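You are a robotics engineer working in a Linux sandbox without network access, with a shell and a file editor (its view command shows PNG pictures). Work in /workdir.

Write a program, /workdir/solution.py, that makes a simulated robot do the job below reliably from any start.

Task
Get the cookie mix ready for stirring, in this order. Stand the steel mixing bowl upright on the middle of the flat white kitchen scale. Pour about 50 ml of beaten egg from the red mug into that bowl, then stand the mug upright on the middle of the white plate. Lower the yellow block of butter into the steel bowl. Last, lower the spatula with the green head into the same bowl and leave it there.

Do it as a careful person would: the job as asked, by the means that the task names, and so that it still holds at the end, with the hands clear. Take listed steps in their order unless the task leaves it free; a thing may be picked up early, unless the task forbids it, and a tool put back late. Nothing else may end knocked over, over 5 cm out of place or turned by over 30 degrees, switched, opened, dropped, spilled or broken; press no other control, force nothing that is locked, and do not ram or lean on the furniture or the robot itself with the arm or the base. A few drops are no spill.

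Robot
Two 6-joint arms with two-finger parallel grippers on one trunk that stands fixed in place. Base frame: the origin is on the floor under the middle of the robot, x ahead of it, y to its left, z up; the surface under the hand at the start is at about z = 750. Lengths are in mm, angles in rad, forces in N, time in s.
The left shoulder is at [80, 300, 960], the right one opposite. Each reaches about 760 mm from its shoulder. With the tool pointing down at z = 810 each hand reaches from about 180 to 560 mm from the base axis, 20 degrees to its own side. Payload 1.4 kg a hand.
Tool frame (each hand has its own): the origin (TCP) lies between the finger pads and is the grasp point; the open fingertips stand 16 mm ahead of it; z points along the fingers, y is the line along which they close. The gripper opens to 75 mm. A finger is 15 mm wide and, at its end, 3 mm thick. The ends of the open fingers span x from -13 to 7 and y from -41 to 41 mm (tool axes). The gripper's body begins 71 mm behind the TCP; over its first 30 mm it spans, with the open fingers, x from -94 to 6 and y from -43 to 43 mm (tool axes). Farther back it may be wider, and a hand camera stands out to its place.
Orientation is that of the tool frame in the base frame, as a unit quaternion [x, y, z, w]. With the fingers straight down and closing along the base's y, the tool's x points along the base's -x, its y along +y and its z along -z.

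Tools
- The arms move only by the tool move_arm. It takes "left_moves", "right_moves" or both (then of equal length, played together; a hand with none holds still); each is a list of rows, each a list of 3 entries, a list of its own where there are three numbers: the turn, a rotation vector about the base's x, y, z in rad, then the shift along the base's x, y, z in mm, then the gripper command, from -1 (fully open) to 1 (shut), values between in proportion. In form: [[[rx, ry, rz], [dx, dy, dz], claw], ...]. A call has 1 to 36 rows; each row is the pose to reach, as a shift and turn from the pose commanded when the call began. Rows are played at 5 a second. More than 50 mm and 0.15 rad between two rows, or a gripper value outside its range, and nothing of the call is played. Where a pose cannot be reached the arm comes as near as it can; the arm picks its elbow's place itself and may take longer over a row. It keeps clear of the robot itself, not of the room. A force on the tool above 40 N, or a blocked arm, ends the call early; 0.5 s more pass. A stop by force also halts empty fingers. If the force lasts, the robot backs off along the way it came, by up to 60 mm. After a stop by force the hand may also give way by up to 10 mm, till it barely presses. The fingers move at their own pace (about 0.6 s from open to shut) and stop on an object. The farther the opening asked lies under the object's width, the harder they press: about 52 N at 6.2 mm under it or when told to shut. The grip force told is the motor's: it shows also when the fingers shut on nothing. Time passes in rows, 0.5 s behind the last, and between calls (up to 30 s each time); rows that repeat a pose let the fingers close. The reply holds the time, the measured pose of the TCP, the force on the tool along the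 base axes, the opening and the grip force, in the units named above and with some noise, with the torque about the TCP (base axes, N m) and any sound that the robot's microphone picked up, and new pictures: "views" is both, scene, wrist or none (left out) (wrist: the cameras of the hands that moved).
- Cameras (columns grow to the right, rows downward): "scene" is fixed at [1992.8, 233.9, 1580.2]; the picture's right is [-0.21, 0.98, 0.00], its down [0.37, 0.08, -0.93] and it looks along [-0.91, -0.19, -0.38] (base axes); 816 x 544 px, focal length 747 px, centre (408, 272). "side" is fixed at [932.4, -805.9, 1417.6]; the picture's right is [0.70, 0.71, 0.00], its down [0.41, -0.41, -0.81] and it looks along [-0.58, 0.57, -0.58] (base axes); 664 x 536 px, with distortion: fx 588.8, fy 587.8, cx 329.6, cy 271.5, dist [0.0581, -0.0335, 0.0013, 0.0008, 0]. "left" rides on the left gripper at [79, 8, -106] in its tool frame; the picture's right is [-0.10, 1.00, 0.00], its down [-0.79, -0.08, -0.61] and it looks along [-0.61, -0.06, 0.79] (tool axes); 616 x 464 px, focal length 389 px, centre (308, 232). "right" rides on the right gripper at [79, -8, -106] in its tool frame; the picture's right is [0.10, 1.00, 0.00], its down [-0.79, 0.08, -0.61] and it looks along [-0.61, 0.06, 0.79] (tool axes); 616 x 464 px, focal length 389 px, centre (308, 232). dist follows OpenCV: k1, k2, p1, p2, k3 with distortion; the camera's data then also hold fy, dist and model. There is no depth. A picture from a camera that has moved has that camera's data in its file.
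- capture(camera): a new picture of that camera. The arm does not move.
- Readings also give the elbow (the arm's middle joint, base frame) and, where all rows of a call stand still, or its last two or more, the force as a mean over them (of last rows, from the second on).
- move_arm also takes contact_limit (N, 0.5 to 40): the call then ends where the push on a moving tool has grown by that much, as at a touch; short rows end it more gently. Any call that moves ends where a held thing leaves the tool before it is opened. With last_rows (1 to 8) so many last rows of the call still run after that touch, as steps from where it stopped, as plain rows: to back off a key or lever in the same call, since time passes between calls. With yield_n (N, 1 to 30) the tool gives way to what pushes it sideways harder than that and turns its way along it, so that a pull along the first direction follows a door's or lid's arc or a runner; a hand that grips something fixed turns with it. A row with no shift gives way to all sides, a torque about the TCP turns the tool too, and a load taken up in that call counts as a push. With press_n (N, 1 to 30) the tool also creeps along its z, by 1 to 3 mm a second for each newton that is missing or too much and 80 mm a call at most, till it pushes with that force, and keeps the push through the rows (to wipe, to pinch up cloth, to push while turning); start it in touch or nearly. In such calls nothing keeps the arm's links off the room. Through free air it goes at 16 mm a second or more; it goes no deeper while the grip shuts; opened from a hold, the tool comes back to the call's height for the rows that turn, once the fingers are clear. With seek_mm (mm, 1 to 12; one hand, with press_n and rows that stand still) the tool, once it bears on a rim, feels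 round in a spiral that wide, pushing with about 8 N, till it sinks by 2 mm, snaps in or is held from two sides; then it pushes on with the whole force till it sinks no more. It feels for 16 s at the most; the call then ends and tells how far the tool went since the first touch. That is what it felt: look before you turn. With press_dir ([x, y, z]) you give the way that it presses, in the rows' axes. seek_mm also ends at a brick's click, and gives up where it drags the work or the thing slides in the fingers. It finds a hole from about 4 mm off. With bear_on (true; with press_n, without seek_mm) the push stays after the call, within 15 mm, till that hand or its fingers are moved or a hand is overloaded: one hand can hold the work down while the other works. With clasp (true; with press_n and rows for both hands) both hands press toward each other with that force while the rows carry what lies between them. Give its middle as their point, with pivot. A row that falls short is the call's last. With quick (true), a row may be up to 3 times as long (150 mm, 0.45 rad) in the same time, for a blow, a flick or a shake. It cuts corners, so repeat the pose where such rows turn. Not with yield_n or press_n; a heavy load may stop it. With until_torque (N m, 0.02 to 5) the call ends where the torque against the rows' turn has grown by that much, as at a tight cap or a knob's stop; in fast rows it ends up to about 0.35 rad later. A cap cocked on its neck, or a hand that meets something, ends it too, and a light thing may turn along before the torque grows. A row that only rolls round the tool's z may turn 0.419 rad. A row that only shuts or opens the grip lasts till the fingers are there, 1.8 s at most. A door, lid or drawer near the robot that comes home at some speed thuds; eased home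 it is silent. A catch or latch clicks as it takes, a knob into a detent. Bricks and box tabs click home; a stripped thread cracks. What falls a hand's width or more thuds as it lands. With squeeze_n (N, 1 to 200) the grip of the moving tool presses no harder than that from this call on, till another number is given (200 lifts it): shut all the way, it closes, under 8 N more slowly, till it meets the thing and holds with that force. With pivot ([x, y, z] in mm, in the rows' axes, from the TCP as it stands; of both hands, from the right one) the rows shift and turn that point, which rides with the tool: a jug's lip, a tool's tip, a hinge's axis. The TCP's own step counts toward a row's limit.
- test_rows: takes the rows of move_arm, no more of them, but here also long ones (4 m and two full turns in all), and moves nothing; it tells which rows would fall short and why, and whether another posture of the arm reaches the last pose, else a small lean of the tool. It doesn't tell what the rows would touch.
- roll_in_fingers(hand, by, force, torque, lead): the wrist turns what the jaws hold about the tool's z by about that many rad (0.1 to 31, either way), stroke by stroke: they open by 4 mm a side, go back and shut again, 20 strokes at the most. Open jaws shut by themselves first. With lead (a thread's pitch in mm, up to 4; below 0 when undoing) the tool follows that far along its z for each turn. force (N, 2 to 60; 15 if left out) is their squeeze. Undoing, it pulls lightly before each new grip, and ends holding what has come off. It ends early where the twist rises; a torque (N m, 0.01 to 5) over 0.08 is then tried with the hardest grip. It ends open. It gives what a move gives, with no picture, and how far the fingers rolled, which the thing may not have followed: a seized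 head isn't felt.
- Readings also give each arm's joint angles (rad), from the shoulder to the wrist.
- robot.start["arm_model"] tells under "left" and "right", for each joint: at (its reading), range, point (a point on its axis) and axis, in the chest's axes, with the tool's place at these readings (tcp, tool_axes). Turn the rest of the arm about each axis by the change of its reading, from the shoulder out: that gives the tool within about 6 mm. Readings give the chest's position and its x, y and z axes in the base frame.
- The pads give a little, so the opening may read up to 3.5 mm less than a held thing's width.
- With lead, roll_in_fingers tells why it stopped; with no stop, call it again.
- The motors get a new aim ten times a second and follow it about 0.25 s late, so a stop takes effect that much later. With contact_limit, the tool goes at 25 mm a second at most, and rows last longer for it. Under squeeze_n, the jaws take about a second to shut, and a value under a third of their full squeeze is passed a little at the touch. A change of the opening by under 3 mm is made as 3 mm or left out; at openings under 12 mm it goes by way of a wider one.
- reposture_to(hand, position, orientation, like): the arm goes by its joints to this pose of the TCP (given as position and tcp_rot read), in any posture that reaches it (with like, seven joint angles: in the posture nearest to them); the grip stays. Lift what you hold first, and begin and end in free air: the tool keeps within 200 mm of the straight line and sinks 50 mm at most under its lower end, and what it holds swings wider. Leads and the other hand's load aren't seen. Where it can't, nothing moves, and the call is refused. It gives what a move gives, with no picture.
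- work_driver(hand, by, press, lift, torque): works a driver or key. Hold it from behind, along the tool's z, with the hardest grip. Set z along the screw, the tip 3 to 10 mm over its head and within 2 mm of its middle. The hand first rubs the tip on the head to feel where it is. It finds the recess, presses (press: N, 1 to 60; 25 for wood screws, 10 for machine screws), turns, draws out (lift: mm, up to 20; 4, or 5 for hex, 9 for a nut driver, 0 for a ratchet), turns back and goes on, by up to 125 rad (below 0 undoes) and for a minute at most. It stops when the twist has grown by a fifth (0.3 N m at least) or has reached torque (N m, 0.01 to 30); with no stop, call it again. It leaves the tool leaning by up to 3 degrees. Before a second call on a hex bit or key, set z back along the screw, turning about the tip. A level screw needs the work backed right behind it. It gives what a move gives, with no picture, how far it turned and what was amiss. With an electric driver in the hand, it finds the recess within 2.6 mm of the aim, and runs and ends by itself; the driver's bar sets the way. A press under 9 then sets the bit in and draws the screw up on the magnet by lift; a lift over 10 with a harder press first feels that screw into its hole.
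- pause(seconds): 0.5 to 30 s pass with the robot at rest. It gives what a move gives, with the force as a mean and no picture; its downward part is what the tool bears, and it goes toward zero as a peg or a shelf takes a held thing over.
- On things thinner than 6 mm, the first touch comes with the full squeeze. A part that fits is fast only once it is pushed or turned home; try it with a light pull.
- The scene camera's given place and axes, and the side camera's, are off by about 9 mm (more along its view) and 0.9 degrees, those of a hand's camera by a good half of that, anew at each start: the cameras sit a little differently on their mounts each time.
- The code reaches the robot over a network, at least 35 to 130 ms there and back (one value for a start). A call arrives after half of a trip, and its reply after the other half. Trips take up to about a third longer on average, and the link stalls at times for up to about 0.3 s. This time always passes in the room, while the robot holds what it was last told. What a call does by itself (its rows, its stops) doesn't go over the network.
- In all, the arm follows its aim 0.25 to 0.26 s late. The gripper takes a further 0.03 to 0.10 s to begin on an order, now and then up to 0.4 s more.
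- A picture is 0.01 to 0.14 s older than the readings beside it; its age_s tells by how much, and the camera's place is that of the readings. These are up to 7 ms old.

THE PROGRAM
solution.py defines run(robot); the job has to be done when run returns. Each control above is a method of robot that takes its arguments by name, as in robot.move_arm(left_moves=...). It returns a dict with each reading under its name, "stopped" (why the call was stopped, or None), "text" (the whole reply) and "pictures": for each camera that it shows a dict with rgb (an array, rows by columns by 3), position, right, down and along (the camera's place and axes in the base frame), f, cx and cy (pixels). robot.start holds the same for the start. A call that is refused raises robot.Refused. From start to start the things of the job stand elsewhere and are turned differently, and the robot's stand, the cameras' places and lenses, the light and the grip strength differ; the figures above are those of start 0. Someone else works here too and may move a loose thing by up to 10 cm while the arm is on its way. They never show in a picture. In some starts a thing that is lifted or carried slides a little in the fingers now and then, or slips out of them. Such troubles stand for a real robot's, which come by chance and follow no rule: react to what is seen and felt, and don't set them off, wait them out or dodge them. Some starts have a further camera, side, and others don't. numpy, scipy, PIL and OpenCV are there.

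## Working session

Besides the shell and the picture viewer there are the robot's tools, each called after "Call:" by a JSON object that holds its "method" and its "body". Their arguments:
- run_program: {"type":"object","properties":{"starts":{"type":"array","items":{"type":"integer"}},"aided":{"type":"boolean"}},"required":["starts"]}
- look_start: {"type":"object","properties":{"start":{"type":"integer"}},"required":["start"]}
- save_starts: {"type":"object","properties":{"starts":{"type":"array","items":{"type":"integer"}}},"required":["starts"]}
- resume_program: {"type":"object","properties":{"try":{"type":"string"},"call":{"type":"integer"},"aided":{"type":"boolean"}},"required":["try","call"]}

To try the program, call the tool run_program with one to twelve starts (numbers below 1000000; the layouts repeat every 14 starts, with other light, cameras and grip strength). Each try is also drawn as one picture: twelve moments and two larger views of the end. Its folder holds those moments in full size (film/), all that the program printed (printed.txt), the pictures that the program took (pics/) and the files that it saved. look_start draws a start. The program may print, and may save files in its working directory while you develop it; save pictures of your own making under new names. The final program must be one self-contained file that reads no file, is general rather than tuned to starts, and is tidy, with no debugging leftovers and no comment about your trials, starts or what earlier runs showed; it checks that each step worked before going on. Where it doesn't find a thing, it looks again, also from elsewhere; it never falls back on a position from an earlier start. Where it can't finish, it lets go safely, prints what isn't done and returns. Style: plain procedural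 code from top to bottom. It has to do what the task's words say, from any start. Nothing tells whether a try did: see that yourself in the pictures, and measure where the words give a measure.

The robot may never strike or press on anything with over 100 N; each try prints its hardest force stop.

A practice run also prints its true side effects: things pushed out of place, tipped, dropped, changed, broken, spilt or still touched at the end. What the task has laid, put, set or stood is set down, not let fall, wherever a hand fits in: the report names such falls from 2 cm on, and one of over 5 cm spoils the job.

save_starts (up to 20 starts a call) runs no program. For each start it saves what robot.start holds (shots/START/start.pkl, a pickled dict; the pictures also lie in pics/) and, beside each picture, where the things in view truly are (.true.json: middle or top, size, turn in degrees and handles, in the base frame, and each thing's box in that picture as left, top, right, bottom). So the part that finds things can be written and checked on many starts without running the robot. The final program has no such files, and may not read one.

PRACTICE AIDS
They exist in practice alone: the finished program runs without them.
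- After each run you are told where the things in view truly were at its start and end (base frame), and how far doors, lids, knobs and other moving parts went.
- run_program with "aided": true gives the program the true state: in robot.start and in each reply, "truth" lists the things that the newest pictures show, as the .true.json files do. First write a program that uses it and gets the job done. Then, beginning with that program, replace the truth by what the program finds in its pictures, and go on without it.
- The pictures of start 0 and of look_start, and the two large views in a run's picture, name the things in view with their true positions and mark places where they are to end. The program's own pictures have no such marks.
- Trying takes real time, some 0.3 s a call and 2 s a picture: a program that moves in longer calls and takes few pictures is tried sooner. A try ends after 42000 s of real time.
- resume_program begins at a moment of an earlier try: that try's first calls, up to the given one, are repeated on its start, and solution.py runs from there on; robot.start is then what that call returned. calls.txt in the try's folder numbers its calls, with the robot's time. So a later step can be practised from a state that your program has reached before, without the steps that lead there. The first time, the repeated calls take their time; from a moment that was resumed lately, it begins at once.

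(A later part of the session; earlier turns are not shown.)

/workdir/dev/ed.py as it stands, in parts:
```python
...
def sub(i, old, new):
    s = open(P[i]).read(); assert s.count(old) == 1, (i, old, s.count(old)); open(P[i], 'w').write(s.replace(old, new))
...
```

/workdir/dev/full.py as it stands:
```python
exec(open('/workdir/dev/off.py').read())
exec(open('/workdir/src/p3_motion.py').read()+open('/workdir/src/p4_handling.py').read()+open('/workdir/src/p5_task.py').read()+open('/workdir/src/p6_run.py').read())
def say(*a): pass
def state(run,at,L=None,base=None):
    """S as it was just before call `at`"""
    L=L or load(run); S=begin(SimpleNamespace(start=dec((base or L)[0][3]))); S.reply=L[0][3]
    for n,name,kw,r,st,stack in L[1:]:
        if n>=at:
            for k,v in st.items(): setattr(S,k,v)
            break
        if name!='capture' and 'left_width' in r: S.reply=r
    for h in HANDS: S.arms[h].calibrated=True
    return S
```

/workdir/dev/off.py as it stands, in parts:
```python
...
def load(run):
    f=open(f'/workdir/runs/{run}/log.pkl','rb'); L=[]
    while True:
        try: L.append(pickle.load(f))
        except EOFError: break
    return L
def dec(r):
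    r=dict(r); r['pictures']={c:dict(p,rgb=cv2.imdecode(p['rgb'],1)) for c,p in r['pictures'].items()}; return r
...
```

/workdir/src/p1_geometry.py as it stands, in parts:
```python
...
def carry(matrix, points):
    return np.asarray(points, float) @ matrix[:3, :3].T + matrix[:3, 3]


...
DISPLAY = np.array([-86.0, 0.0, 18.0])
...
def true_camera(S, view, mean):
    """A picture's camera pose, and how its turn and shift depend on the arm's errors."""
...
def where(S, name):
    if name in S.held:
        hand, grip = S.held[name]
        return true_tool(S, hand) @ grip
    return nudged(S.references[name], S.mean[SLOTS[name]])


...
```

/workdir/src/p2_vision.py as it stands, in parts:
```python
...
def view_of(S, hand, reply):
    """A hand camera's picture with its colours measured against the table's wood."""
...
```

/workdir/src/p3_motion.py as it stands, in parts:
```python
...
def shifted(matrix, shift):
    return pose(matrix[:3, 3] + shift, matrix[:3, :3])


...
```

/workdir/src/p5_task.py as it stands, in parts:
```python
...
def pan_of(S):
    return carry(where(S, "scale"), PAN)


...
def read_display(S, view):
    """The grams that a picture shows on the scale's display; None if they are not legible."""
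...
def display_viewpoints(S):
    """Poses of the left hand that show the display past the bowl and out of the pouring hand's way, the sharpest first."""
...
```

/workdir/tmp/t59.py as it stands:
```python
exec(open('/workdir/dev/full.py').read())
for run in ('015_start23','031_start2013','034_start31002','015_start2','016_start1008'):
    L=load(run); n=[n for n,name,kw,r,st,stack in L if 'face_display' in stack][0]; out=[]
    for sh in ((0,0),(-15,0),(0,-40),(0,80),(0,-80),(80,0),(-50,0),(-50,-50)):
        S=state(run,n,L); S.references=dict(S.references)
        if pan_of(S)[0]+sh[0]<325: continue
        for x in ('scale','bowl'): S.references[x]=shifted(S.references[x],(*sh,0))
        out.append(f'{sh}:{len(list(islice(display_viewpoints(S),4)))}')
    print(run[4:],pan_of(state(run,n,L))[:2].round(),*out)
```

```bash
cd /workdir && cat src/p5_task.py
```

```text
# ---------------------------------------------------------------- the bowl

def toward_arm(S, hand, point):
    return bearing(S.arms[hand].points[0] - point)


def bowl_grips(S):
    bowl = where(S, "bowl")
    home = toward_arm(S, "left", bowl[:3, 3]) - bearing(bowl[:3, 0])
    return [(abs(swing) / 3 + 20 * (side < 0), rim_pinch(home + swing, side, 109, 85, 19))
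            for swing, side in product(range(-60, 61, 15), (1, -1))]


def pan_of(S):
    return carry(where(S, "scale"), PAN)


def watch(S, point):
    """Points the right camera at a point from its own side."""
    tools = (tool for distance in (480, 560, 400) for tool in viewpoints(S, "right", point, distance, (10, 20, 30, 40)))
    for tool in islice(tools, 1):
        travel(S, "right", tool)


def carry_bowl(S):
    """Carries the gripped bowl low over the scale's edge and sets it down on the pan. The right camera guides it."""
    watch(S, sight(S, "bowl"))
    held = S.held.pop("bowl")  # it still rests, so a picture of it ties the right camera to the left one
    observe(S, snapshot(S, "right"), "bowl")
    S.held["bowl"] = held
    start, grip = where(S, "bowl"), true_tool(S, "left")[:3, 3]
    raised = np.r_[start[:2, 3], TABLE + PAN[2] + 18]
    lift(S, "bowl", raised[2] - start[2, 3])
    tool = true_tool(S, "left")
    S.held["bowl"] = ("left", inverse(tool) @ spin(np.cross(UP, start[:3, 3] - grip), 4, tool[:3, 3]) @ where(S, "bowl"))
    hover(S, "bowl", raised, "right")
    truth(S, 'bowl', cam='right')
    waiting = levelled(where(S, "bowl"))
    for attempt in range(3):
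        if attempt:
            say('SCALE NOT CONFIRMED')
            move(S, "left", tool_for(S, "bowl", waiting), step=16, sweep=3, hold=2)
        watch(S, pan_of(S) + UP * 20)
        if not observe(S, snapshot(S, "right"), "scale", 0.2):
            locate(S, "right", "scale")
            watch(S, pan_of(S) + UP * 20)
        pan = pan_of(S)
        swing = wrapped(toward_arm(S, "left", pan) - toward_arm(S, "left", waiting[:3, 3]))
        over = pose(pan + UP * 18, spin(UP, swing)[:3, :3] @ waiting[:3, :3])
        move(S, "left", tool_for(S, "bowl", over), step=16, sweep=3, hold=2)
        view = hover(S, "bowl", pan + UP * 18, "right")
        truth(S, 'bowl', cam='right')
        if observe(S, view, "scale", 0.2) and np.linalg.norm(pan_of(S) - pan) < 15:
            break
    set_down(S, "bowl", levelled(pose(pan_of(S), where(S, "bowl")[:3, :3])), 4)
    park(S, "right")


def bowl_placed(S):
    """Looks at the bowl and the scale, and tells whether the bowl is on the pan's middle."""
    locate(S, "left", "bowl", "scale")
    return gap(where(S, "bowl"), pose(pan_of(S))) < S.tolerances["bowl"]


# ---------------------------------------------------------------- the scale's display

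GLYPHS = """
...+##++.......+#+.......+###+......+##++.........+++...+######++....++#++....+######++....+##++......++++....
..######+....+####+....+#######...+######+.......####...########+...#######..+#########..+#######...+######+..
.+##++###+..+#####+....####+###+..###++###+.....+####...###+..+....+###+###+..++++++###..###+.+##+..###++###..
.###...##+..+#+###+....##+...###..##+...##+.....#####...##+........###...++........+##+..##+...###.+##+...##+.
.##+...###.....+##...........##+........##+....##+###...##+........##+.............##+...##+...##+.+##....##+.
+##+...+##.....+##..........+##+.......+##....+##.+##...###+##+...+##+.++.........+##....+##..+##..+##....##+.
+##....+##.....+##..........###......+###.....##..+##...#######+..+#######+.......##+.....+#####+..+##+..+###.
+##....+##.....+##.........###.......###+....+#+..+##...##+..++#+.+###+.+##+.....+##......###+##+...###++####.
+##....+##.....+##.......+###..........+#+..+##...+##..........#+.+##+...+#+.....##+.....##+...+#+...+###+###.
.##+...+#+.....+##......+##+............+#+.###+++###+.........#+..##....+#+....+##.....+##....+##........+#+.
.##+...+#+......#+......##+.......+.....+#+.+#########+........#+..##....+#+....+##.....+##....+##........##+.
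.+#+..+##......+#+.....###.......+##....##+.......+##+..+#....+#+..+#+...+#+....##+......##....+##..++...+##..
..+#++##+....++###+....###+++++...+##++###........+##...+#++++#+....+#+++##.....##+......+##+.+##...+##+###+..
...+###+....++++#++++..###++++++...+#####.........+#+....++++++......++##+......##........++####.....+####+...
..............................................................................................................
"""
TEXT_WIDTH, DIGIT_WIDTH, UNIT_WIDTH = 50.8, 0.556, 0.889


def read_digits(ink, across, down):
    """The number that best matches the ink about a middle, after the likeness of its worst digit."""
    sheet = np.float32([[".+#".index(mark) for mark in line] for line in GLYPHS.split()])
    glyphs = [cv2.GaussianBlur(cv2.resize(glyph, None, fx=2, fy=2), (0, 0), 1.0) for glyph in np.hsplit(sheet, 10)]
    readings = []
    for count in (3, 4):
        em = TEXT_WIDTH / (DIGIT_WIDTH * count + UNIT_WIDTH)
        cells = [ink(across - TEXT_WIDTH / 2 + em * (DIGIT_WIDTH * (k + 0.5) + np.arange(-13.5, 14) / 40),
                     down + em * (np.arange(-17.5, 18) / 40 - 0.1)) for k in range(count)]
        scores = np.array([[cv2.matchTemplate(cell, glyph, cv2.TM_CCOEFF_NORMED).max() for glyph in glyphs] for cell in cells])
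        readings.append((scores.max(axis=1).min(), int("".join(map(str, scores.argmax(axis=1))))))
    return max(readings)


def read_display(S, view):
    """The grams that a picture shows on the scale's display; None if they are not legible."""
    camera, scale = true_camera(S, view, S.mean)[0], where(S, "scale")

    def ink(across, down):
        across, down = np.meshgrid(across, down)
        pixels = project(view.lens, camera, carry(scale, DISPLAY - np.dstack([down, across, 0 * down])))
        return sample(view.channels["dark"], np.clip(pixels, 0, np.array(view.free.shape[::-1]) - 1))

    window, brush = np.pad(np.ones((47, 119), np.float32), 5), np.ones((7, 7))
    inside, outside = window - cv2.erode(window, brush), cv2.dilate(window, brush) - window
    for reach in (12, 20, 30):
        around = ink(np.arange(-32 - reach, 32.5 + reach, 0.5), np.arange(-14 - reach, 14.5 + reach, 0.5))
        fits = cv2.matchTemplate(around, inside / inside.sum() - outside / outside.sum(), cv2.TM_CCORR)
        likeness, grams = read_digits(ink, *np.array(cv2.minMaxLoc(fits)[3]) / 2 - reach)
        say('   display', grams, round(float(likeness), 2), np.array(cv2.minMaxLoc(fits)[3]) / 2 - reach)
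        if likeness > 0.65:
            return grams
    return None


def weigh(S, expected=None):
    """The display's value once it has come to rest, or at once if it is still the expected one."""
    readings = []
    while len(readings) < 16:
        S.reply = S.robot.pause(seconds=0.8)
        readings.append(read_display(S, snapshot(S, "left")))
        last = readings[-4:]
        if len(readings) == 1 and expected is not None and last[0] == expected:
            return expected
        if len(last) == 4 and (last.count(None) == 4 or None not in last and np.ptp(last) <= 1):
            return last[-1]
    legible = [grams for grams in readings[-7:] if grams is not None]
    return int(np.median(legible)) if len(legible) > 3 else None


def display_viewpoints(S):
    """Poses of the left hand that show the display past the bowl and out of the pouring hand's way, the sharpest first."""
    arm, scale, bowl = S.arms["left"], where(S, "scale"), where(S, "bowl")
    middle, rises = carry(scale, DISPLAY), np.linspace(10, 105, 9)[:, None, None]
    corners = carry(scale, DISPLAY + [(10, y, 0) for y in (-27, 0, 27)])
    over = shifted(true_tool(S, "right"), UP * 150)
    way = [true_tool(S, "right"), over, between(over, pouring(S, 30), 0.5)] + [pouring(S, tilt) for tilt in range(30, 101, 14)]
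    with_mug = np.vstack([hand_points(5), carry(S.held["mug"][1], BODIES["mug"][::3])])
    pouring_hand = np.vstack([carry(tool, with_mug) for tool in way])
    found = []
    for yaw, pitch, roll, across, up, distance in product(range(-75, 46, 15), (-20, -5, 10, 25), (-20, 0, 20), (-0.4, 0, 0.4),
                                                         (0.42, 0.27), (210, 240, 270, 310)):
        axes = (tool_down((0, 0, 0), yaw) @ spin((0, 1, 0), -pitch) @ spin((1, 0, 0), roll))[:3, :3]
        local = unit((across, -up, 1))
        ray = axes @ arm.mount[:3, :3] @ local
        lines = carry(inverse(bowl), corners + (middle - ray * distance - corners) * rises / (-ray[2] * distance))
        if ray[2] < -0.4 and (np.linalg.norm(lines[..., :2], axis=2) > bowl_wall(lines[..., 2]) + 4 + 0.12 * rises[..., 0]).all():
            coarseness = distance * local[2] ** 1.5 / (-ray[2]) ** 0.5
            found.append((coarseness, pose(middle - ray * distance - axes @ arm.mount[:3, 3], axes)))
    used = []
    for _, tool in sorted(found, key=lambda entry: entry[0]):
        points, camera = carry(tool, hand_points(75)), carry(tool, arm.mount[:3, 3])
        if (points[:, 2].min() > TABLE + 60 and all(np.linalg.norm(camera - other) > 60 for other in used)
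                and clearance(S, points) > 22 and apart(points, pouring_hand) > 65 and reachable(S, "left", tool)):
            used.append(camera)
            yield tool


def face_display(S):
    """Moves the left camera till it reads the display. Returns the grams."""
    for tool in islice(display_viewpoints(S), 4):
        travel(S, "left", tool)
        settle(S, "left", tool, within=6, degrees=2, tries=1)
        grams = weigh(S)
        if grams is not None:
            return grams
    raise GiveUp("the scale's display cannot be read")


# ---------------------------------------------------------------- the egg and the mug

EGG_GRAMS, GRAMS_PER_DEGREE = 51, 5.7  # 50 ml of beaten egg, and what a degree of the mug's tilt lets out


def mug_grips(S):
    return [(abs(abs(azimuth) - 90) / 3 + 25 * (side > 0), rim_pinch(azimuth, side, 37, 82, along=5))
            for azimuth, side in product([*range(-135, -44, 15), *range(45, 136, 15)], (1, -1))]


def pouring(S, tilt):
    """The tool's pose that holds the mug's lip over the bowl, with the mug tilted toward the arm and clear of the rim."""
    grip, bowl = S.held["mug"][1], where(S, "bowl")[:3, 3]
    toward, lip = toward_arm(S, "right", bowl), bearing(-inverse(grip)[:3, 3])
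    axes = (spin(heading(toward + 90), tilt) @ spin(UP, toward - lip))[:3, :3]
    nearer = np.clip(gap(pose(bowl), pose(S.arms["right"].points[0])) - 490, -35, 35)
    spout = bowl + nearer * heading(toward) + UP * (BOWL_HEIGHT + 18 + MUG_HEIGHT * max(np.cos(np.radians(tilt)), 0))
    return tool_for(S, "mug", pose(spout - axes @ (MUG_RADIUS * heading(lip) + UP * MUG_HEIGHT), axes))


def tip_mug(S, old, new):
    tilts = np.linspace(old, new, 2 + int(abs(new - old) / 8))
    move(S, "right", *[pouring(S, tilt) for tilt in tilts[1:]], origin=pouring(S, old), step=12, sweep=3, hold=0)


def pour(S):
    """Tips the lifted mug over the bowl in ever smaller steps, till the scale shows the egg's weight."""
    lifted, carefully = true_tool(S, "right"), dict(cruise=TAKING["mug"].cruise, step=25, sweep=5)
    travel(S, "right", pouring(S, 30), **carefully)
    if not observe(S, snapshot(S, "left"), "bowl", 0.08):
        say('   BOWL NOT SEEN')
        travel(S, "right", shifted(lifted, UP * 140), **carefully)
        locate(S, "left", "bowl", "scale")
        face_display(S)
        travel(S, "right", pouring(S, 30), **carefully)
    observe_held(S, snapshot(S, "right"), "mug")
    settle(S, "right", pouring(S, 30), within=5, degrees=2)
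    tilt = 30.0
    try:
        while S.poured < EGG_GRAMS - 3:
            if tilt > 100:
                raise GiveUp("the mug is empty")
            more = np.clip(0.8 * (EGG_GRAMS - S.poured) / GRAMS_PER_DEGREE, 0.6, 4)
            tip_mug(S, tilt, tilt + more)
            tilt += more
            grams = weigh(S, S.tare if S.poured == 0 else None)
            S.poured = (face_display(S) if grams is None else grams) - S.tare
            say('   POUR', tilt, lean(where(S, 'mug')), S.poured)
    finally:
        if S.reply["right_width"] > S.arms["right"].gripped:
            tip_mug(S, tilt, 30)
    S.poured = max(S.poured, (weigh(S) or 0) - S.tare)


def carry_mug(S):
    """Pours from the gripped mug unless that is done, and stands it on the plate."""
    pours = S.poured < EGG_GRAMS - 3
    if pours:
        grams = face_display(S)
        S.tare = grams if S.tare is None else S.tare
        S.poured = grams - S.tare
    lift(S, "mug", 30)
    observe_held(S, snapshot(S, "right"), "mug")
    if pours:
        pour(S)
        park(S, "left")
    for cruise in (TAKING["mug"].cruise, 880, 880):
        plate = where(S, "plate")
        places = [standing(plate[:3, 3], yaw, PLATE_FLOOR) for yaw in range(0, 360, 15)]
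        rooms = [clearance(S, carry(tool_for(S, "mug", place), hand_points(32)), ["plate"]) for place in places]
        place = best_place(S, "mug", [(3 * max(30 - room, 0), place) for room, place in zip(rooms, places)])
        travel(S, "right", tool_for(S, "mug", shifted(place, UP * 45)), cruise=cruise, step=25, sweep=5)
        if unmoved(S, hover(S, "mug", place[:3, 3] + UP * 45, "right"), "plate", plate):
            return set_down(S, "mug", standing(where(S, "plate")[:3, 3], bearing(place[:3, 0]), PLATE_FLOOR))
        if gap(plate, where(S, "plate")) < 1:
            break
    put_back(S, "mug")


def mug_placed(S):
    """Looks at the plate and the mug, and tells whether the egg is poured and the mug is on the plate's middle."""
    if S.supports["mug"] == 0:
        locate(S, "right", "plate")
    locate(S, "right", "mug", "plate")
    return S.poured >= EGG_GRAMS - 3 and gap(where(S, "mug"), where(S, "plate")) < S.tolerances["mug"]


# ---------------------------------------------------------------- the butter and the spatula

def straddle(x, z, yaw, pitch):
    """A grip from above across a thing's width, in its frame; the pitch leans the hand toward its camera."""
    return tool_down((x, 0, z), yaw) @ spin((0, 1, 0), -pitch)


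def butter_grips(S):
    """Across its middle and square to it if there is room; the other grips serve only to slide it."""
    return [(abs(pitch - 10) / 4 + 2 * max(abs(pitch - 10) - 10, 0) + 6 * abs(roll) + 30 * (x != 0) + abs(x) / 2 + 3 * higher,
             straddle(x, 22 + max(higher, 0.6 * abs(roll)), flip, pitch) @ spin((1, 0, 0), roll))
            for x, flip, pitch, (roll, higher) in product(range(-30, 31, 15), (0, 180), range(-30, 41, 10),
                                                          ((0, 0), (0, 5), (-10, 0), (10, 0), (-17, 0), (17, 0)))]


def spatula_grips(S):
    """With the camera over the handle, the hand leans back now so that it can dip the head later."""
    return [(abs(pitch - (0 if flip else 30)) / 1.5 + abs(x + 80) / 4, straddle(x, 18, flip, pitch))
            for x, flip, pitch in product((-80, -100, -120), (0, 180), range(-30, 31, 10))]


def heap(radius):
    """The height of the mix in the bowl at a distance from its middle."""
    return 37 - 16 * min(radius / 70, 1) ** 2


def crowding(S, name, place):
    """A cost for the opened hand's nearness to the bowl's wall when the held thing is at a place in it."""
    local = carry(inverse(where(S, "bowl")) @ tool_for(S, name, place), hand_points(TAKING[name].leaving))
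    inward = np.maximum(bowl_wall(local[:, 2]) - 8 - np.linalg.norm(local[:, :2], axis=1), 0)
    return 3 * max(15 - np.hypot(inward, np.maximum(local[:, 2] - BOWL_HEIGHT, 0)).min(), 0)


def butter_places(S):
    """Beside the bowl's middle, which leaves the other half to the spatula."""
    bowl = where(S, "bowl")[:3, 3]
    places = [pose(bowl) @ spin(UP, yaw) @ pose((ahead, aside, heap(0) + max(abs(dip) - 10, 0))) @ spin((0, 1, 0), dip)
              for yaw, ahead, aside, dip in product(range(0, 360, 20), (-6, 6), (-28, 28), range(-20, 21, 10))]
    return [(crowding(S, "butter", place) + lean(place), place) for place in places]


def spatula_places(S):
    """With the head on the mix beside the butter, and the handle just over the rim."""
    bowl, found = where(S, "bowl")[:3, 3], []
    blade = mirrored([(x, y, 0) for x in range(-50, 51, 10) for y in (9, 27)] + [(x, 9, 0) for x in range(-110, -50, 10)])
    for yaw, aside, flatter in product(range(0, 360, 10), (-50, -38, -26, 26, 38, 50), (0, 5, 10)):
        ahead, behind = np.sqrt(78 ** 2 - (abs(aside) + 20) ** 2), np.sqrt(112 ** 2 - aside ** 2)
        drop = BOWL_HEIGHT + 6 - heap(np.hypot(ahead, abs(aside) - 20))
        place = (pose(bowl) @ spin(UP, yaw) @ pose((-behind, aside, BOWL_HEIGHT + 6))
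                 @ spin((0, 1, 0), np.degrees(np.arctan2(drop, ahead + behind)) - flatter)
                 @ pose((np.hypot(drop, ahead + behind) - SPATULA_TIP, 0, 0)))
        room = apart(carry(place, blade)[:, :2], S.butter_spots[::3, :2])
        if clearance(S, carry(place, BODIES["spatula"]), ["bowl", "butter"]) > 15:
            found.append((4 * max(12 - room, 0) + abs(aside) / 4 + 1.5 * flatter + crowding(S, "spatula", place), place))
    return found


def above_rim(S, name, place):
    """The tool's pose that has a held thing over its place in the bowl, as level as may be and clear of the rim."""
    tool = pose(tool_for(S, name, place)[:3, 3], tool_for(S, name, levelled(place))[:3, :3])
    for _ in range(3):
        lowest = carry(tool @ S.held[name][1], BODIES[name])[:, 2].min()
        tool = eased(S, "left", shifted(tool, UP * (where(S, "bowl")[2, 3] + BOWL_HEIGHT + 25 - lowest)))
    return tool


def lower_in(S, name, places):
    """Carries a gripped thing over the bowl and lowers it in."""
    lift(S, name, 30)
    if S.reply["left_grasp_force"] < 3.5:
        return set_down(S, name, S.sources[name], 3)
    for again in (False, True):
        bowl, place = where(S, "bowl")[:3, 3], best_place(S, name, places(S))
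        above = above_rim(S, name, place)
        travel(S, "left", above, cruise=above[2, 3] + 10, step=25, sweep=5)
        if observe(S, snapshot(S, "left"), "bowl", 0.08) or again:
            break
        say('   BOWL NOT SEEN')
        locate(S, "left", "bowl")
    say('   bowl', where(S, 'bowl')[:3, 3] - bowl, 'place', place[:3, 3] - bowl, bearing(place[:3, 0]), lean(place))
    set_down(S, name, shifted(place, where(S, "bowl")[:3, 3] - bowl), 3)


def spots_in_bowl(S, colour):
    """Looks into the bowl. Returns the points of a grid across it that show a colour."""
    for tool in islice(viewpoints(S, "left", where(S, "bowl")[:3, 3] + UP * 40, 370), 1):
        travel(S, "left", tool)
    view = snapshot(S, "left")
    if not observe(S, view, "bowl"):
        locate(S, "left", "bowl")
        view = snapshot(S, "left")
    offsets = [(x, y, 62) for x, y in product(np.arange(-93, 94, CELL), repeat=2) if np.hypot(x, y) < 95]
    grid = where(S, "bowl")[:3, 3] + offsets
    pixels = project(view.lens, true_camera(S, view, S.mean)[0], grid)
    spots = grid[sample(view.colours[colour] * view.free, pixels) > 0.5]
    say('   spots', colour, len(spots) * CELL ** 2)
    return spots


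def lies_in_bowl(S, name):
    """Looks whether the butter or the spatula's head is in the bowl; if not, where else it is."""
    if over_bowl(S, where(S, name)):
        spots = spots_in_bowl(S, FACES[name][2])
        if len(spots) * CELL ** 2 > 1200:
            S.butter_spots = spots if name == "butter" else S.butter_spots
            return True
    locate(S, "left", name, "bowl")
    return False


def with_bowl_placed(S):
    """The record as it will be once the bowl stands on the scale."""
    return SimpleNamespace(**dict(vars(S), references=dict(S.references, bowl=pose(pan_of(S)))))


def butter_roomy(S):
    """Tells whether the hand will get at the butter once the bowl is on the scale; if in doubt, it looks."""
    def roomy():
        later = with_bowl_placed(S)
        tools = [where(S, "butter") @ grip for cost, grip in butter_grips(S) if cost < 27]
        return any(room_for(later, "butter", tool) > 11 and reachable(S, "left", tool, backed(tool, 100)) for tool in tools)

    if not roomy():
        locate(S, "left", "butter", "scale", "bowl", "spatula")
    return roomy()


def shift_butter(S):
    """Slides the gripped butter to where a grip across its middle has room, both now and with the bowl on the scale."""
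    start, rated = where(S, "butter"), []
    middle = straddle(0, 22, 180 * (S.held["butter"][1][0, 0] > 0), 10)
    for distance, direction, swing in product((25, 50, 75), range(0, 360, 30), range(-45, 46, 15)):
        place = standing(start[:3, 3] + distance * heading(direction), bearing(start[:3, 0]) + swing)
        room = min(min(room_for(scene, "butter", place @ middle), 2 * clearance(scene, carry(place, BODIES["butter"])))
                   for scene in (S, with_bowl_placed(S)))
        passage = min(clearance(S, np.vstack([carry(way, BODIES["butter"]), carry(tool_for(S, "butter", way), hand_points(68))]))
                      for way in (between(start, place, 0.5), place))
        rated.append((3 * max(32 - room, 0) + 6 * max(12 - passage, 0) + distance / 8 + abs(swing) / 5, place))
    for _, place in sorted(rated, key=lambda entry: entry[0]):
        if reachable(S, "left", tool_for(S, "butter", place), place @ middle, backed(place @ middle, 100)):
            return set_down(S, "butter", place, 3)
    raise GiveUp("there is no room to take the butter")


def deliver_butter(S):
    """The light grip holds no torque, so only one that is square and in the middle may carry the butter."""
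    tool = inverse(S.held["butter"][1])
    if abs(tool[0, 3]) > 8 or abs(tool[2, 1]) > 0.1 or S.reply["left_width"] > BUTTER[1]:
        shift_butter(S)
    else:
        lower_in(S, "butter", butter_places)
```

```bash
cd /workdir && cat src/p6_run.py; cat dev/ed.py; cat dev/final.py; wc src/*
```

```text
# ---------------------------------------------------------------- the job
# A step: the thing, the check that it is in place, its grips, and what is done with it once it is held.

STEPS = {
    "standing the bowl on the scale": ("bowl", bowl_placed, bowl_grips, carry_bowl),
    "pouring the egg and standing the mug on the plate": ("mug", mug_placed, mug_grips, carry_mug),
    "lowering the butter into the bowl": ("butter", lambda S: lies_in_bowl(S, "butter"), butter_grips, deliver_butter),
    "lowering the spatula into the bowl":
        ("spatula", lambda S: lies_in_bowl(S, "spatula"), spatula_grips, lambda S: lower_in(S, "spatula", spatula_places)),
}


def look_around(S):
    """Finds all the things, each hand looking over its half of the table."""
    rows = [[[0, 0, 0], [0, 0, rise], OPEN] for rise in (30, 60, 90)]
    S.reply = S.robot.move_arm(left_moves=rows, right_moves=rows)
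    for hand, wanted in (("right", ["plate", "mug"]), ("left", THINGS)):
        survey(S, hand, wanted, THINGS, 4)
        park(S, hand)
    missing = [name for name in THINGS if name not in S.references]
    if missing and not survey(S, "right", missing):
        raise GiveUp("not found: " + ", ".join(name for name in missing if name not in S.references))
    park(S, "right")


def put(S, name, placed, grips, deliver):
    """Takes a thing and delivers it, again if need be, till it is seen in its place."""
    hand = TAKING[name].hand
    for _ in range(8):
        if placed(S):
            return park(S, hand)
        if take(S, name, grips):
            S.tolerances[name] += 2.5
            try:
                deliver(S)
            except Slipped:
                print('SLIPPED', name, S.reply['stopped'], S.reply['time_s'], where(S, name)[:3, 3].round())
                release(S, name)
                park(S, OTHER[hand])
    raise GiveUp(f"the {name} did not get to its place")


def let_go(S):
    """Puts back what is held and takes the hands away."""
    for name in list(S.held):
        try:
            put_back(S, name)
        except (Slipped, GiveUp):
            release(S, name)
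    for hand in HANDS:
        with suppress(GiveUp):
            park(S, hand)


def make_room(S):
    """Moves the butter aside if the bowl is going to bar the way to it. The job goes on even if that fails."""
    try:
        put(S, "butter", butter_roomy, butter_grips, shift_butter)
    except GiveUp:
        let_go(S)


def run(robot):
    S, undone = begin(robot), list(STEPS)
    try:
        look_around(S)
        checkpoint(S, 'survey')
        make_room(S)
        for title, step in STEPS.items():
            put(S, *step)
            undone.remove(title)
            truth(S, step[0]); checkpoint(S, step[0])
        for title in list(STEPS)[:2]:  # the bowl and the mug must still stand in their places
            undone.append(title)
            S.tolerances[STEPS[title][0]] += 6
            put(S, *STEPS[title])
            undone.remove(title)
        print(f"All steps are done, with {S.poured} g of egg in the bowl.")
    except (GiveUp, robot.Refused) as trouble:
        print(f"Stopped: {trouble}. Not done: {'; '.join(undone)}.")
        let_go(S)
P={i:f'/workdir/src/{n}.py' for i,n in enumerate(('p1_geometry','p2_vision','p3_motion','p4_handling','p5_task','p6_run'),1)}
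def sub(i, old, new):
    s = open(P[i]).read(); assert s.count(old) == 1, (i, old, s.count(old)); open(P[i], 'w').write(s.replace(old, new))
def func(i, name, new):
    """replace a top-level function"""
    import re
    s = open(P[i]).read(); m = re.search(r'^def %s\(.*?(?=^\S|\Z)' % name, s, re.S | re.M); 
    a = m.start(); rest = re.search(r'\n\n\n(?=\S)|\n*\Z', s[a:]); b = a + rest.start()
    open(P[i], 'w').write(s[:a] + new.strip('\n') + s[b:] if new.strip() else s[:a] + s[a + rest.end():])
import glob,re,ast,collections,builtins
text=''.join(open(f).read().rstrip('\n')+'\n\n\n' for f in sorted(glob.glob('/workdir/src/p*.py')))
lines=[l for l in text.split('\n') if not re.match(r"\s*(say\(|truth\(|checkpoint\(|print\('SLIPPED')",l)]
text=re.sub(r'\n{4,}','\n\n\n','\n'.join(lines)).rstrip('\n')+'\n'
open('/workdir/solution.py','w').write(text)
tree=ast.parse(text)
loads=collections.Counter(n.id for n in ast.walk(tree) if isinstance(n,ast.Name) and isinstance(n.ctx,ast.Load))
top=set()
for n in tree.body:
    if isinstance(n,(ast.FunctionDef,ast.ClassDef)): top.add(n.name)
    elif isinstance(n,ast.Assign): top|={x.id for t in n.targets for x in ast.walk(t) if isinstance(x,ast.Name)}
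    elif isinstance(n,(ast.Import,ast.ImportFrom)): top|={(a.asname or a.name) for a in n.names}
print('unused top:',[t for t in top if not loads[t]])
for f in ast.walk(tree):
    if isinstance(f,ast.FunctionDef) and f in tree.body:
        st={n.id for n in ast.walk(f) if isinstance(n,ast.Name) and isinstance(n.ctx,ast.Store)}|{a.arg for n in ast.walk(f) if isinstance(n,ast.arguments) for a in n.args+[x for x in (n.vararg,n.kwarg) if x]}|{n.name for n in ast.walk(f) if isinstance(n,(ast.FunctionDef,ast.ExceptHandler)) and n is not f and n.name}
        ld={n.id for n in ast.walk(f) if isinstance(n,ast.Name) and isinstance(n.ctx,ast.Load)}
        if st-ld-{'_'}: print('unused in',f.name,st-ld-{'_'})
        if ld-st-top-set(dir(builtins)): print('UNDEFINED in',f.name,ld-st-top-set(dir(builtins)))
attrs=collections.Counter(n.attr for n in ast.walk(tree) if isinstance(n,ast.Attribute) and isinstance(n.ctx,ast.Load))
kws={k.arg for n in ast.walk(tree) if isinstance(n,ast.Call) and getattr(n.func,'id','')=='SimpleNamespace' for k in n.keywords if k.arg}
print('unused fields:',[k for k in kws if not attrs[k]])
print(len(text.split('\n')),'lines; longest',max(map(len,text.split('\n'))),'; >130:',sum(len(l)>130 for l in text.split('\n')))
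  297  1456 11649 src/p1_geometry.py
  340  2483 19849 src/p2_vision.py
  272  1621 12498 src/p3_motion.py
  200  1232  9595 src/p4_handling.py
  415  2669 21805 src/p5_task.py
   81   376  3189 src/p6_run.py
 1605  9837 78585 total
```

```bash
cd /workdir && cp src/p5_task.py tmp/p5_before_grid.py && python3 - <<'E'
exec(open('dev/ed.py').read())
sub(5,'''    for yaw, pitch, roll, across, up, distance in product(range(-75, 46, 15), (-20, -5, 10, 25), (-20, 0, 20), (-0.4, 0, 0.4),
                                                         (0.42, 0.27), (210, 240, 270, 310)):
''','''    for yaw, pitch, roll, across, up, distance in product(range(-75, 46, 15), (-20, -5, 10, 25), (-20, 0, 15, 28),
                                                         (-0.5, -0.25, 0, 0.4), (0.42, 0.27), (210, 240, 270, 310, 350, 400)):
''')
E
time python3 tmp/t59.py
```

```text
start23 [350.  50.] (0, 0):4 (-15, 0):4 (0, -40):4 (0, 80):4 (0, -80):4 (80, 0):4
start2013 [342.   5.] (0, 0):4 (-15, 0):4 (0, -40):4 (0, 80):4 (0, -80):4 (80, 0):4
start31002 [404.   5.] (0, 0):4 (-15, 0):4 (0, -40):4 (0, 80):4 (0, -80):4 (80, 0):4 (-50, 0):4 (-50, -50):4
start2 [407.   3.] (0, 0):4 (-15, 0):4 (0, -40):4 (0, 80):4 (0, -80):4 (80, 0):4 (-50, 0):4 (-50, -50):4
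start1008 [380.   5.] (0, 0):4 (-15, 0):4 (0, -40):4 (0, 80):4 (0, -80):4 (80, 0):4 (-50, 0):4 (-50, -50):4
real	2m39.486s
user	2m34.737s
sys	0m3.987s
```

```bash
cd /workdir && python3 - <<'E'
exec(open('dev/ed.py').read())
sub(5,'''    for yaw, pitch, roll, across, up, distance in product(range(-75, 46, 15), (-20, -5, 10, 25), (-20, 0, 15, 28),
                                                         (-0.5, -0.25, 0, 0.4), (0.42, 0.27), (210, 240, 270, 310, 350, 400)):
''','''    for yaw, pitch, roll, across, up, distance in product(range(-75, 46, 15), (-20, -5, 10, 25), (-20, 0, 20, 30),
                                                         (-0.4, 0, 0.4), (0.42, 0.27), (210, 240, 270, 310, 350, 400)):
''')
E
cat dev/full.py; cat > tmp/t61.py <<'E'
exec(open('/workdir/dev/full.py').read())
def coarse(S,tool):
    cam=tool@S.arms['left'].mount; d=carry(where(S,'scale'),DISPLAY)-cam[:3,3]; dist=np.linalg.norm(d); ray=d/dist
    local=cam[:3,:3].T@ray
    return int(dist*local[2]**1.5/(-ray[2])**0.5)
for run in ('015_start23','031_start2013','034_start31002'):
    L=load(run); n=[n for n,name,kw,r,st,stack in L if 'face_display' in stack][0]; out=[]
    for sh in ((0,0),(-15,0),(0,-40),(0,80),(-50,-50)):
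        S=state(run,n,L); S.references=dict(S.references)
        if pan_of(S)[0]+sh[0]<325: continue
        for x in ('scale','bowl'): S.references[x]=shifted(S.references[x],(*sh,0))
        out.append(f'{sh}:{[coarse(S,t) for t in islice(display_viewpoints(S),4)]}')
    print(run[4:],pan_of(state(run,n,L))[:2].round(),*out)
E
time python3 tmp/t61.py
```

```text
exec(open('/workdir/dev/off.py').read())
exec(open('/workdir/src/p3_motion.py').read()+open('/workdir/src/p4_handling.py').read()+open('/workdir/src/p5_task.py').read()+open('/workdir/src/p6_run.py').read())
def say(*a): pass
def state(run,at,L=None,base=None):
    """S as it was just before call `at`"""
    L=L or load(run); S=begin(SimpleNamespace(start=dec((base or L)[0][3]))); S.reply=L[0][3]
    for n,name,kw,r,st,stack in L[1:]:
        if n>=at:
            for k,v in st.items(): setattr(S,k,v)
            break
        if name!='capture' and 'left_width' in r: S.reply=r
    for h in HANDS: S.arms[h].calibrated=True
    return S
start23 [350.  50.] (0, 0):[250, 312, 324, 350] (-15, 0):[250, 312, 326, 350] (0, -40):[250, 312, 324, 350] (0, 80):[250, 312, 324, 333]
start2013 [342.   5.] (0, 0):[287, 312, 327, 327] (-15, 0):[312, 326, 327, 327] (0, -40):[250, 312, 326, 327] (0, 80):[287, 312, 327, 350]
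start31002 [404.   5.] (0, 0):[250, 287, 287, 291] (-15, 0):[250, 287, 289, 291] (0, -40):[250, 287, 287, 313] (0, 80):[250, 257, 287, 287] (-50, -50):[250, 287, 324, 327]
real	0m55.330s
user	0m52.274s
sys	0m3.070s
```

```bash
cd /workdir && cat dev/off.py | head -60; ls tmp/t5*.py; cat tmp/t57.py 2>/dev/null | head -40; ls runs 2>/dev/null | tail -30; ls
```

```text
import sys,os,pickle,time,glob; sys.path.insert(0,'/workdir/dev')
def say(*a): pass
from mont import mont
exec(open('/workdir/src/p1_geometry.py').read()+open('/workdir/src/p2_vision.py').read())
np.set_printoptions(precision=2,suppress=True,linewidth=180)
TN={'scale':'kitchen scale','plate':'side plate','bowl':'steel mixing bowl','mug':'mug','butter':'butter','spatula':'silicone spatula'}
def truepose(tr,name):
    for t in tr:
        if t['name']==TN[name]:
            yaw=t['yaw']+(90 if name=='scale' else 0); c=np.array(t['centre'],float)+heading(yaw)*{'mug':-19,'spatula':82}.get(name,0)
            return standing(c,yaw)
def overlay(S,view,names=None,cam=None):
    im=view.lens['rgb'][...,::-1].copy(); im[view.free==0]//=2
    cam=true_camera(S,view,S.mean)[0] if cam is None else cam
    for n in names or S.references:
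        for pts,ch in OUTLINES[n]:
            for u in silhouette(view.lens,cam,where(S,n),pts)[1]:
                if abs(u).max()<2000: cv2.circle(im,(int(u[0]*16),int(u[1]*16)),16,(255,0,255),-1,cv2.LINE_AA,4)
        if n=='mug':
            for u in project(view.lens,cam,carry(where(S,n),MUG_HANDLE)):
                if abs(u).max()<2000: cv2.circle(im,(int(u[0]),int(u[1])),2,(0,255,0),-1)
    return im
def load(run):
    f=open(f'/workdir/runs/{run}/log.pkl','rb'); L=[]
    while True:
        try: L.append(pickle.load(f))
        except EOFError: break
    return L
def dec(r):
    r=dict(r); r['pictures']={c:dict(p,rgb=cv2.imdecode(p['rgb'],1)) for c,p in r['pictures'].items()}; return r
def replay(run,names=None):
    """runs the filter over a run's pictures; returns S, views, truth"""
    if run.startswith('004'):
        L=pickle.load(open(f'/workdir/runs/{run}/log.pkl','rb')); r0=L[0][1]; seq=[(r,r) for t,r in L[1:]]
    else:
        L=load(run); r0=dec(L[0][3]); seq=[]; last=r0
        for n,name,kw,r,st,stack in L[1:]:
            if name=='move_arm': last=r
            elif name=='capture': seq.append((last,dec(r)))
    S=begin(SimpleNamespace(start=r0)); V=[]
    for last,r in seq:
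        S.reply=last
        for h in r['pictures']:
            if h not in HANDS: continue
            arm=S.arms[h]
            if not arm.calibrated:
                arm.stills.append(r['pictures'][h]['rgb'])
                if len(arm.stills)==3: fit_mount(S,h)
            v=view_of(S,h,r); v.seen=[x for x in names or THINGS if observe(S,v,x)]; V.append(v)
    return S,V,r0['truth']
tmp/t5.py
tmp/t50.py
tmp/t51.py
tmp/t52.py
tmp/t53.py
tmp/t54.py
tmp/t55.py
tmp/t56.py
tmp/t57.py
tmp/t58.py
tmp/t59.py
exec(open('/workdir/dev/full.py').read())
ims=[];lab=[]
for d in sorted(glob.glob('runs/01[56]_*')+glob.glob('runs/026_*')):
    run=d.split('/')[1]
    if run.split('start')[1] not in ('15','2','1001','2003','2009','23'): continue
    L=load(run); caps=[(n,r) for n,name,kw,r,st,stack in L if name=='capture' and 'weigh' in stack]
    n,r=caps[0]; S=state(run,n,L); v=view_of(S,'left',dec(r)); cam=true_camera(S,v,S.mean)[0]
    u=project(v.lens,cam,carry(where(S,'scale'),DISPLAY)).astype(int); im=np.pad(v.lens['rgb'][...,::-1],((200,200),(200,200),(0,0)))
    ims.append(np.ascontiguousarray(im[u[1]+200-75:u[1]+200+75,u[0]+200-100:u[0]+200+100])); lab.append(run[4:]+f' {read_display(S,v)}')
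    print(run,(cam[:3,3]-carry(where(S,'scale'),DISPLAY)).round(),u)
mont(ims,3,400,labels=lab)
023_start1011
024_start25
025_start1011
026_start2003
026_start2005
026_start2009
026_start2011
026_start2012
026_start2013
027_start25
028_start2006
028_start2011
028_start2013
029_start2013
030_start2013
031_start2006
031_start2013
031_start2025
032_start2017
032_start2027
032_start2041
032_start25
033_start31001
033_start31002
033_start31003
033_start31004
033_start31005
033_start31006
033_start31007
034_start31002
dev
out.txt
pics
runs
shots
show_truth.py
solution.py
src
start0
tmp
```

```bash
cd /workdir && cat > tmp/t62.py <<'E'
exec(open('/workdir/dev/full.py').read())
last=[]
def say(*a):
    if a[0].strip()=='display': last.append(a[1:3])
rng=np.random.default_rng(0)
for d in sorted(glob.glob('runs/01[56]_*')+glob.glob('runs/02[68]_*')+glob.glob('runs/03[124]_*')):
    run=d.split('/')[1]
    if not os.path.exists(d+'/log.pkl'): continue
    L=load(run); caps=[(n,r) for n,name,kw,r,st,stack in L if name=='capture' and 'weigh' in stack]
    if not caps: continue
    res={1:[],0.78:[],0.68:[]}; 
    for n,r in caps[::max(1,len(caps)//6)]:
        try: S=state(run,n,L); 
        except Exception as e: print(run,e); break
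        r0=dec(r); ref=None
        for k in res:
            r1=dict(r0,pictures={c:dict(p) for c,p in r0['pictures'].items()})
            if k<1:
                im=r1['pictures']['left']['rgb']; h,w=im.shape[:2]
                sm=cv2.resize(im.astype(np.float32),None,fx=k,fy=k,interpolation=cv2.INTER_AREA)
                sm=cv2.GaussianBlur(sm,(0,0),0.8*np.sqrt(1-k*k))+rng.normal(0,2,sm.shape)
                r1['pictures']['left']['rgb']=np.clip(cv2.resize(sm,(w,h),interpolation=cv2.INTER_CUBIC),0,255).astype(np.uint8)
            try: v=view_of(S,'left',r1); g=read_display(S,v)
            except Exception as e: print(run,'ERR',e); break
            if k==1: ref=g
            res[k].append((g==ref, g is None, last[-1][1]))
    if res[1]:
        cam=true_camera(S,v,S.mean)[0]; dd=carry(where(S,'scale'),DISPLAY)-cam[:3,3]; dist=np.linalg.norm(dd); ray=dd/dist; local=cam[:3,:3].T@ray
        print(run,int(dist*local[2]**1.5/(-ray[2])**0.5),*[f"{k}: wrong {sum(not a and not b for a,b,c in x)} none {sum(b for a,b,c in x)} /{len(x)} min {min(c for a,b,c in x)}" for k,x in res.items()],sep=' | ')
E
timeout 560 python3 tmp/t62.py 2>&1 | tail -40
```

```text
015_start15 | 241 | 1: wrong 0 none 0 /7 min 0.94 | 0.78: wrong 0 none 0 /7 min 0.95 | 0.68: wrong 0 none 0 /7 min 0.94
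015_start18 | 250 | 1: wrong 0 none 0 /7 min 0.88 | 0.78: wrong 0 none 0 /7 min 0.9 | 0.68: wrong 0 none 0 /7 min 0.89
015_start2 | 269 | 1: wrong 0 none 0 /7 min 0.89 | 0.78: wrong 0 none 0 /7 min 0.88 | 0.68: wrong 0 none 0 /7 min 0.88
015_start20 | 255 | 1: wrong 0 none 0 /6 min 0.87 | 0.78: wrong 0 none 0 /6 min 0.86 | 0.68: wrong 0 none 0 /6 min 0.87
015_start23 | 253 | 1: wrong 0 none 0 /7 min 0.87 | 0.78: wrong 0 none 0 /7 min 0.89 | 0.68: wrong 0 none 0 /7 min 0.89
015_start25 | 287 | 1: wrong 0 none 0 /6 min 0.89 | 0.78: wrong 0 none 0 /6 min 0.89 | 0.68: wrong 0 none 0 /6 min 0.87
016_start1001 | 230 | 1: wrong 0 none 0 /7 min 0.93 | 0.78: wrong 0 none 0 /7 min 0.93 | 0.68: wrong 0 none 0 /7 min 0.92
016_start1004 | 247 | 1: wrong 0 none 0 /7 min 0.9 | 0.78: wrong 0 none 0 /7 min 0.93 | 0.68: wrong 0 none 0 /7 min 0.93
016_start1006 | 255 | 1: wrong 0 none 0 /7 min 0.88 | 0.78: wrong 0 none 0 /7 min 0.9 | 0.68: wrong 0 none 0 /7 min 0.87
016_start1007 | 255 | 1: wrong 0 none 0 /7 min 0.92 | 0.78: wrong 0 none 0 /7 min 0.94 | 0.68: wrong 0 none 0 /7 min 0.93
016_start1008 | 247 | 1: wrong 0 none 0 /7 min 0.89 | 0.78: wrong 0 none 0 /7 min 0.91 | 0.68: wrong 0 none 0 /7 min 0.9
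016_start1011 | 257 | 1: wrong 0 none 0 /7 min 0.9 | 0.78: wrong 0 none 0 /7 min 0.89 | 0.68: wrong 0 none 0 /7 min 0.92
016_start1013 | 242 | 1: wrong 0 none 0 /7 min 0.93 | 0.78: wrong 0 none 0 /7 min 0.94 | 0.68: wrong 0 none 0 /7 min 0.94
016_start1016 | 247 | 1: wrong 0 none 0 /7 min 0.92 | 0.78: wrong 0 none 0 /7 min 0.93 | 0.68: wrong 0 none 0 /7 min 0.93
026_start2003 | 266 | 1: wrong 0 none 0 /7 min 0.89 | 0.78: wrong 0 none 0 /7 min 0.89 | 0.68: wrong 0 none 0 /7 min 0.88
026_start2005 | 235 | 1: wrong 0 none 0 /7 min 0.9 | 0.78: wrong 0 none 0 /7 min 0.91 | 0.68: wrong 0 none 0 /7 min 0.91
026_start2009 | 240 | 1: wrong 0 none 0 /7 min 0.9 | 0.78: wrong 0 none 0 /7 min 0.9 | 0.68: wrong 0 none 0 /7 min 0.9
026_start2012 | 258 | 1: wrong 0 none 0 /7 min 0.9 | 0.78: wrong 0 none 0 /7 min 0.9 | 0.68: wrong 0 none 0 /7 min 0.91
026_start2013 | 289 | 1: wrong 0 none 0 /7 min 0.91 | 0.78: wrong 0 none 0 /7 min 0.92 | 0.68: wrong 0 none 0 /7 min 0.92
028_start2011 | 252 | 1: wrong 0 none 0 /7 min 0.93 | 0.78: wrong 0 none 0 /7 min 0.93 | 0.68: wrong 0 none 0 /7 min 0.94
028_start2013 | 255 | 1: wrong 0 none 0 /7 min 0.94 | 0.78: wrong 0 none 0 /7 min 0.94 | 0.68: wrong 0 none 0 /7 min 0.94
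031_start2006 | 249 | 1: wrong 0 none 0 /7 min 0.89 | 0.78: wrong 0 none 0 /7 min 0.89 | 0.68: wrong 0 none 0 /7 min 0.9
031_start2013 | 292 | 1: wrong 0 none 0 /7 min 0.93 | 0.78: wrong 0 none 0 /7 min 0.94 | 0.68: wrong 0 none 0 /7 min 0.93
031_start2025 | 237 | 1: wrong 0 none 0 /7 min 0.89 | 0.78: wrong 0 none 0 /7 min 0.91 | 0.68: wrong 0 none 0 /7 min 0.9
034_start31002 | 243 | 1: wrong 0 none 0 /7 min 0.9 | 0.78: wrong 0 none 0 /7 min 0.91 | 0.68: wrong 0 none 0 /7 min 0.91
```

```bash
cd /workdir && python3 dev/final.py && grep -nE "say\(|truth|checkpoint|pickle|open\(" solution.py; python3 -c "import ast;ast.parse(open('solution.py').read())" && cp solution.py tmp/final_v2.py && diff tmp/final_v1.py tmp/final_v2.py
```

```text
unused top: ['run']
UNDEFINED in move {'step', 'sweep', 'origin', 'hold'}
unused in mug_grips {'S'}
unused in butter_grips {'S'}
unused in spatula_grips {'S'}
unused fields: []
1593 lines; longest 130 ; >130: 0
567a568,573
> def follow(S, view, name, least_shown, reaches, first=None):
>     """The fit of a thing that is taken not to have moved; None if the picture does not bear that out."""
>     result = fit(S, view, name, S.references[name], (S.mean, S.cover), reaches, first)
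>     return result if trusted(result, least_shown) and result.strain < 22 else None
> 
> 
571,575c577,581
<     known = name in S.references
<     result = fit(S, view, name, S.references[name], (S.mean, S.cover), REACHES[1:]) if known else None
<     if not (trusted(result, least_shown) and result.strain < 22):
<         result = search(S, view, name, where(S, name) if known else None)
<         if result is None:
---
>     last = where(S, name) if name in S.references else None
>     result = None if last is None else follow(S, view, name, least_shown, REACHES[1:])
>     if result is None:
>         found = search(S, view, name, last)
>         if found is None:
577c583,589
<         S.handle_score *= name != "mug"
---
>         if last is not None and gap(found.pose, last) < 55:  # the arm may be off, rather than the thing
>             first = found.mean.copy()
>             first[SLOTS[name]] = np.r_[0, 0, 0, found.pose[:3, 3] - S.references[name][:3, 3]]
>             result = follow(S, view, name, least_shown, REACHES[2:], first)
>         if result is None:
>             result = found
>             S.handle_score *= name != "mug"
1180,1193c1192,1193
< def read_display(S, view):
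<     """The grams that a picture shows on the scale's display; None if they are not legible."""
<     camera, scale = true_camera(S, view, S.mean)[0], where(S, "scale")
< 
<     def ink(across, down):
<         across, down = np.meshgrid(across, down)
<         points = carry(scale, DISPLAY - np.dstack([down, across, 0 * down]))
<         return sample(view.channels["dark"], project(view.lens, camera, points))
< 
<     window, brush = np.pad(np.ones((47, 119), np.float32), 5), np.ones((7, 7))
<     inside, outside = window - cv2.erode(window, brush), cv2.dilate(window, brush) - window
<     frame = inside / inside.sum() - outside / outside.sum()
<     fits = cv2.matchTemplate(ink(np.arange(-88, 89) / 2, np.arange(-52, 53) / 2), frame, cv2.TM_CCORR)
<     across, down = (np.array(cv2.minMaxLoc(fits)[3]) - 24) / 2
---
> def read_digits(ink, across, down):
>     """The number that best matches the ink about a middle, after the likeness of its worst digit."""
1203,1204c1203,1223
<     likeness, grams = max(readings)
<     return grams if likeness > 0.65 else None
---
>     return max(readings)
> 
> 
> def read_display(S, view):
>     """The grams that a picture shows on the scale's display; None if they are not legible."""
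>     camera, scale = true_camera(S, view, S.mean)[0], where(S, "scale")
> 
>     def ink(across, down):
>         across, down = np.meshgrid(across, down)
>         pixels = project(view.lens, camera, carry(scale, DISPLAY - np.dstack([down, across, 0 * down])))
>         return sample(view.channels["dark"], np.clip(pixels, 0, np.array(view.free.shape[::-1]) - 1))
> 
>     window, brush = np.pad(np.ones((47, 119), np.float32), 5), np.ones((7, 7))
>     inside, outside = window - cv2.erode(window, brush), cv2.dilate(window, brush) - window
>     for reach in (12, 20, 30):
>         around = ink(np.arange(-32 - reach, 32.5 + reach, 0.5), np.arange(-14 - reach, 14.5 + reach, 0.5))
>         fits = cv2.matchTemplate(around, inside / inside.sum() - outside / outside.sum(), cv2.TM_CCORR)
>         likeness, grams = read_digits(ink, *np.array(cv2.minMaxLoc(fits)[3]) / 2 - reach)
>         if likeness > 0.65:
>             return grams
>     return None
1232,1233c1251,1252
<     for yaw, pitch, roll, across, up, distance in product(range(-75, 46, 15), (-20, -5, 10, 25), (-20, 0, 20), (-0.4, 0, 0.4),
<                                                          (0.42, 0.27), (210, 240, 270, 310)):
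---
>     for yaw, pitch, roll, across, up, distance in product(range(-75, 46, 15), (-20, -5, 10, 25), (-20, 0, 20, 30),
>                                                          (-0.4, 0, 0.4), (0.42, 0.27), (210, 240, 270, 310, 350, 400)):
1253a1273
>         settle(S, "left", tool, within=6, degrees=2, tries=1)
```

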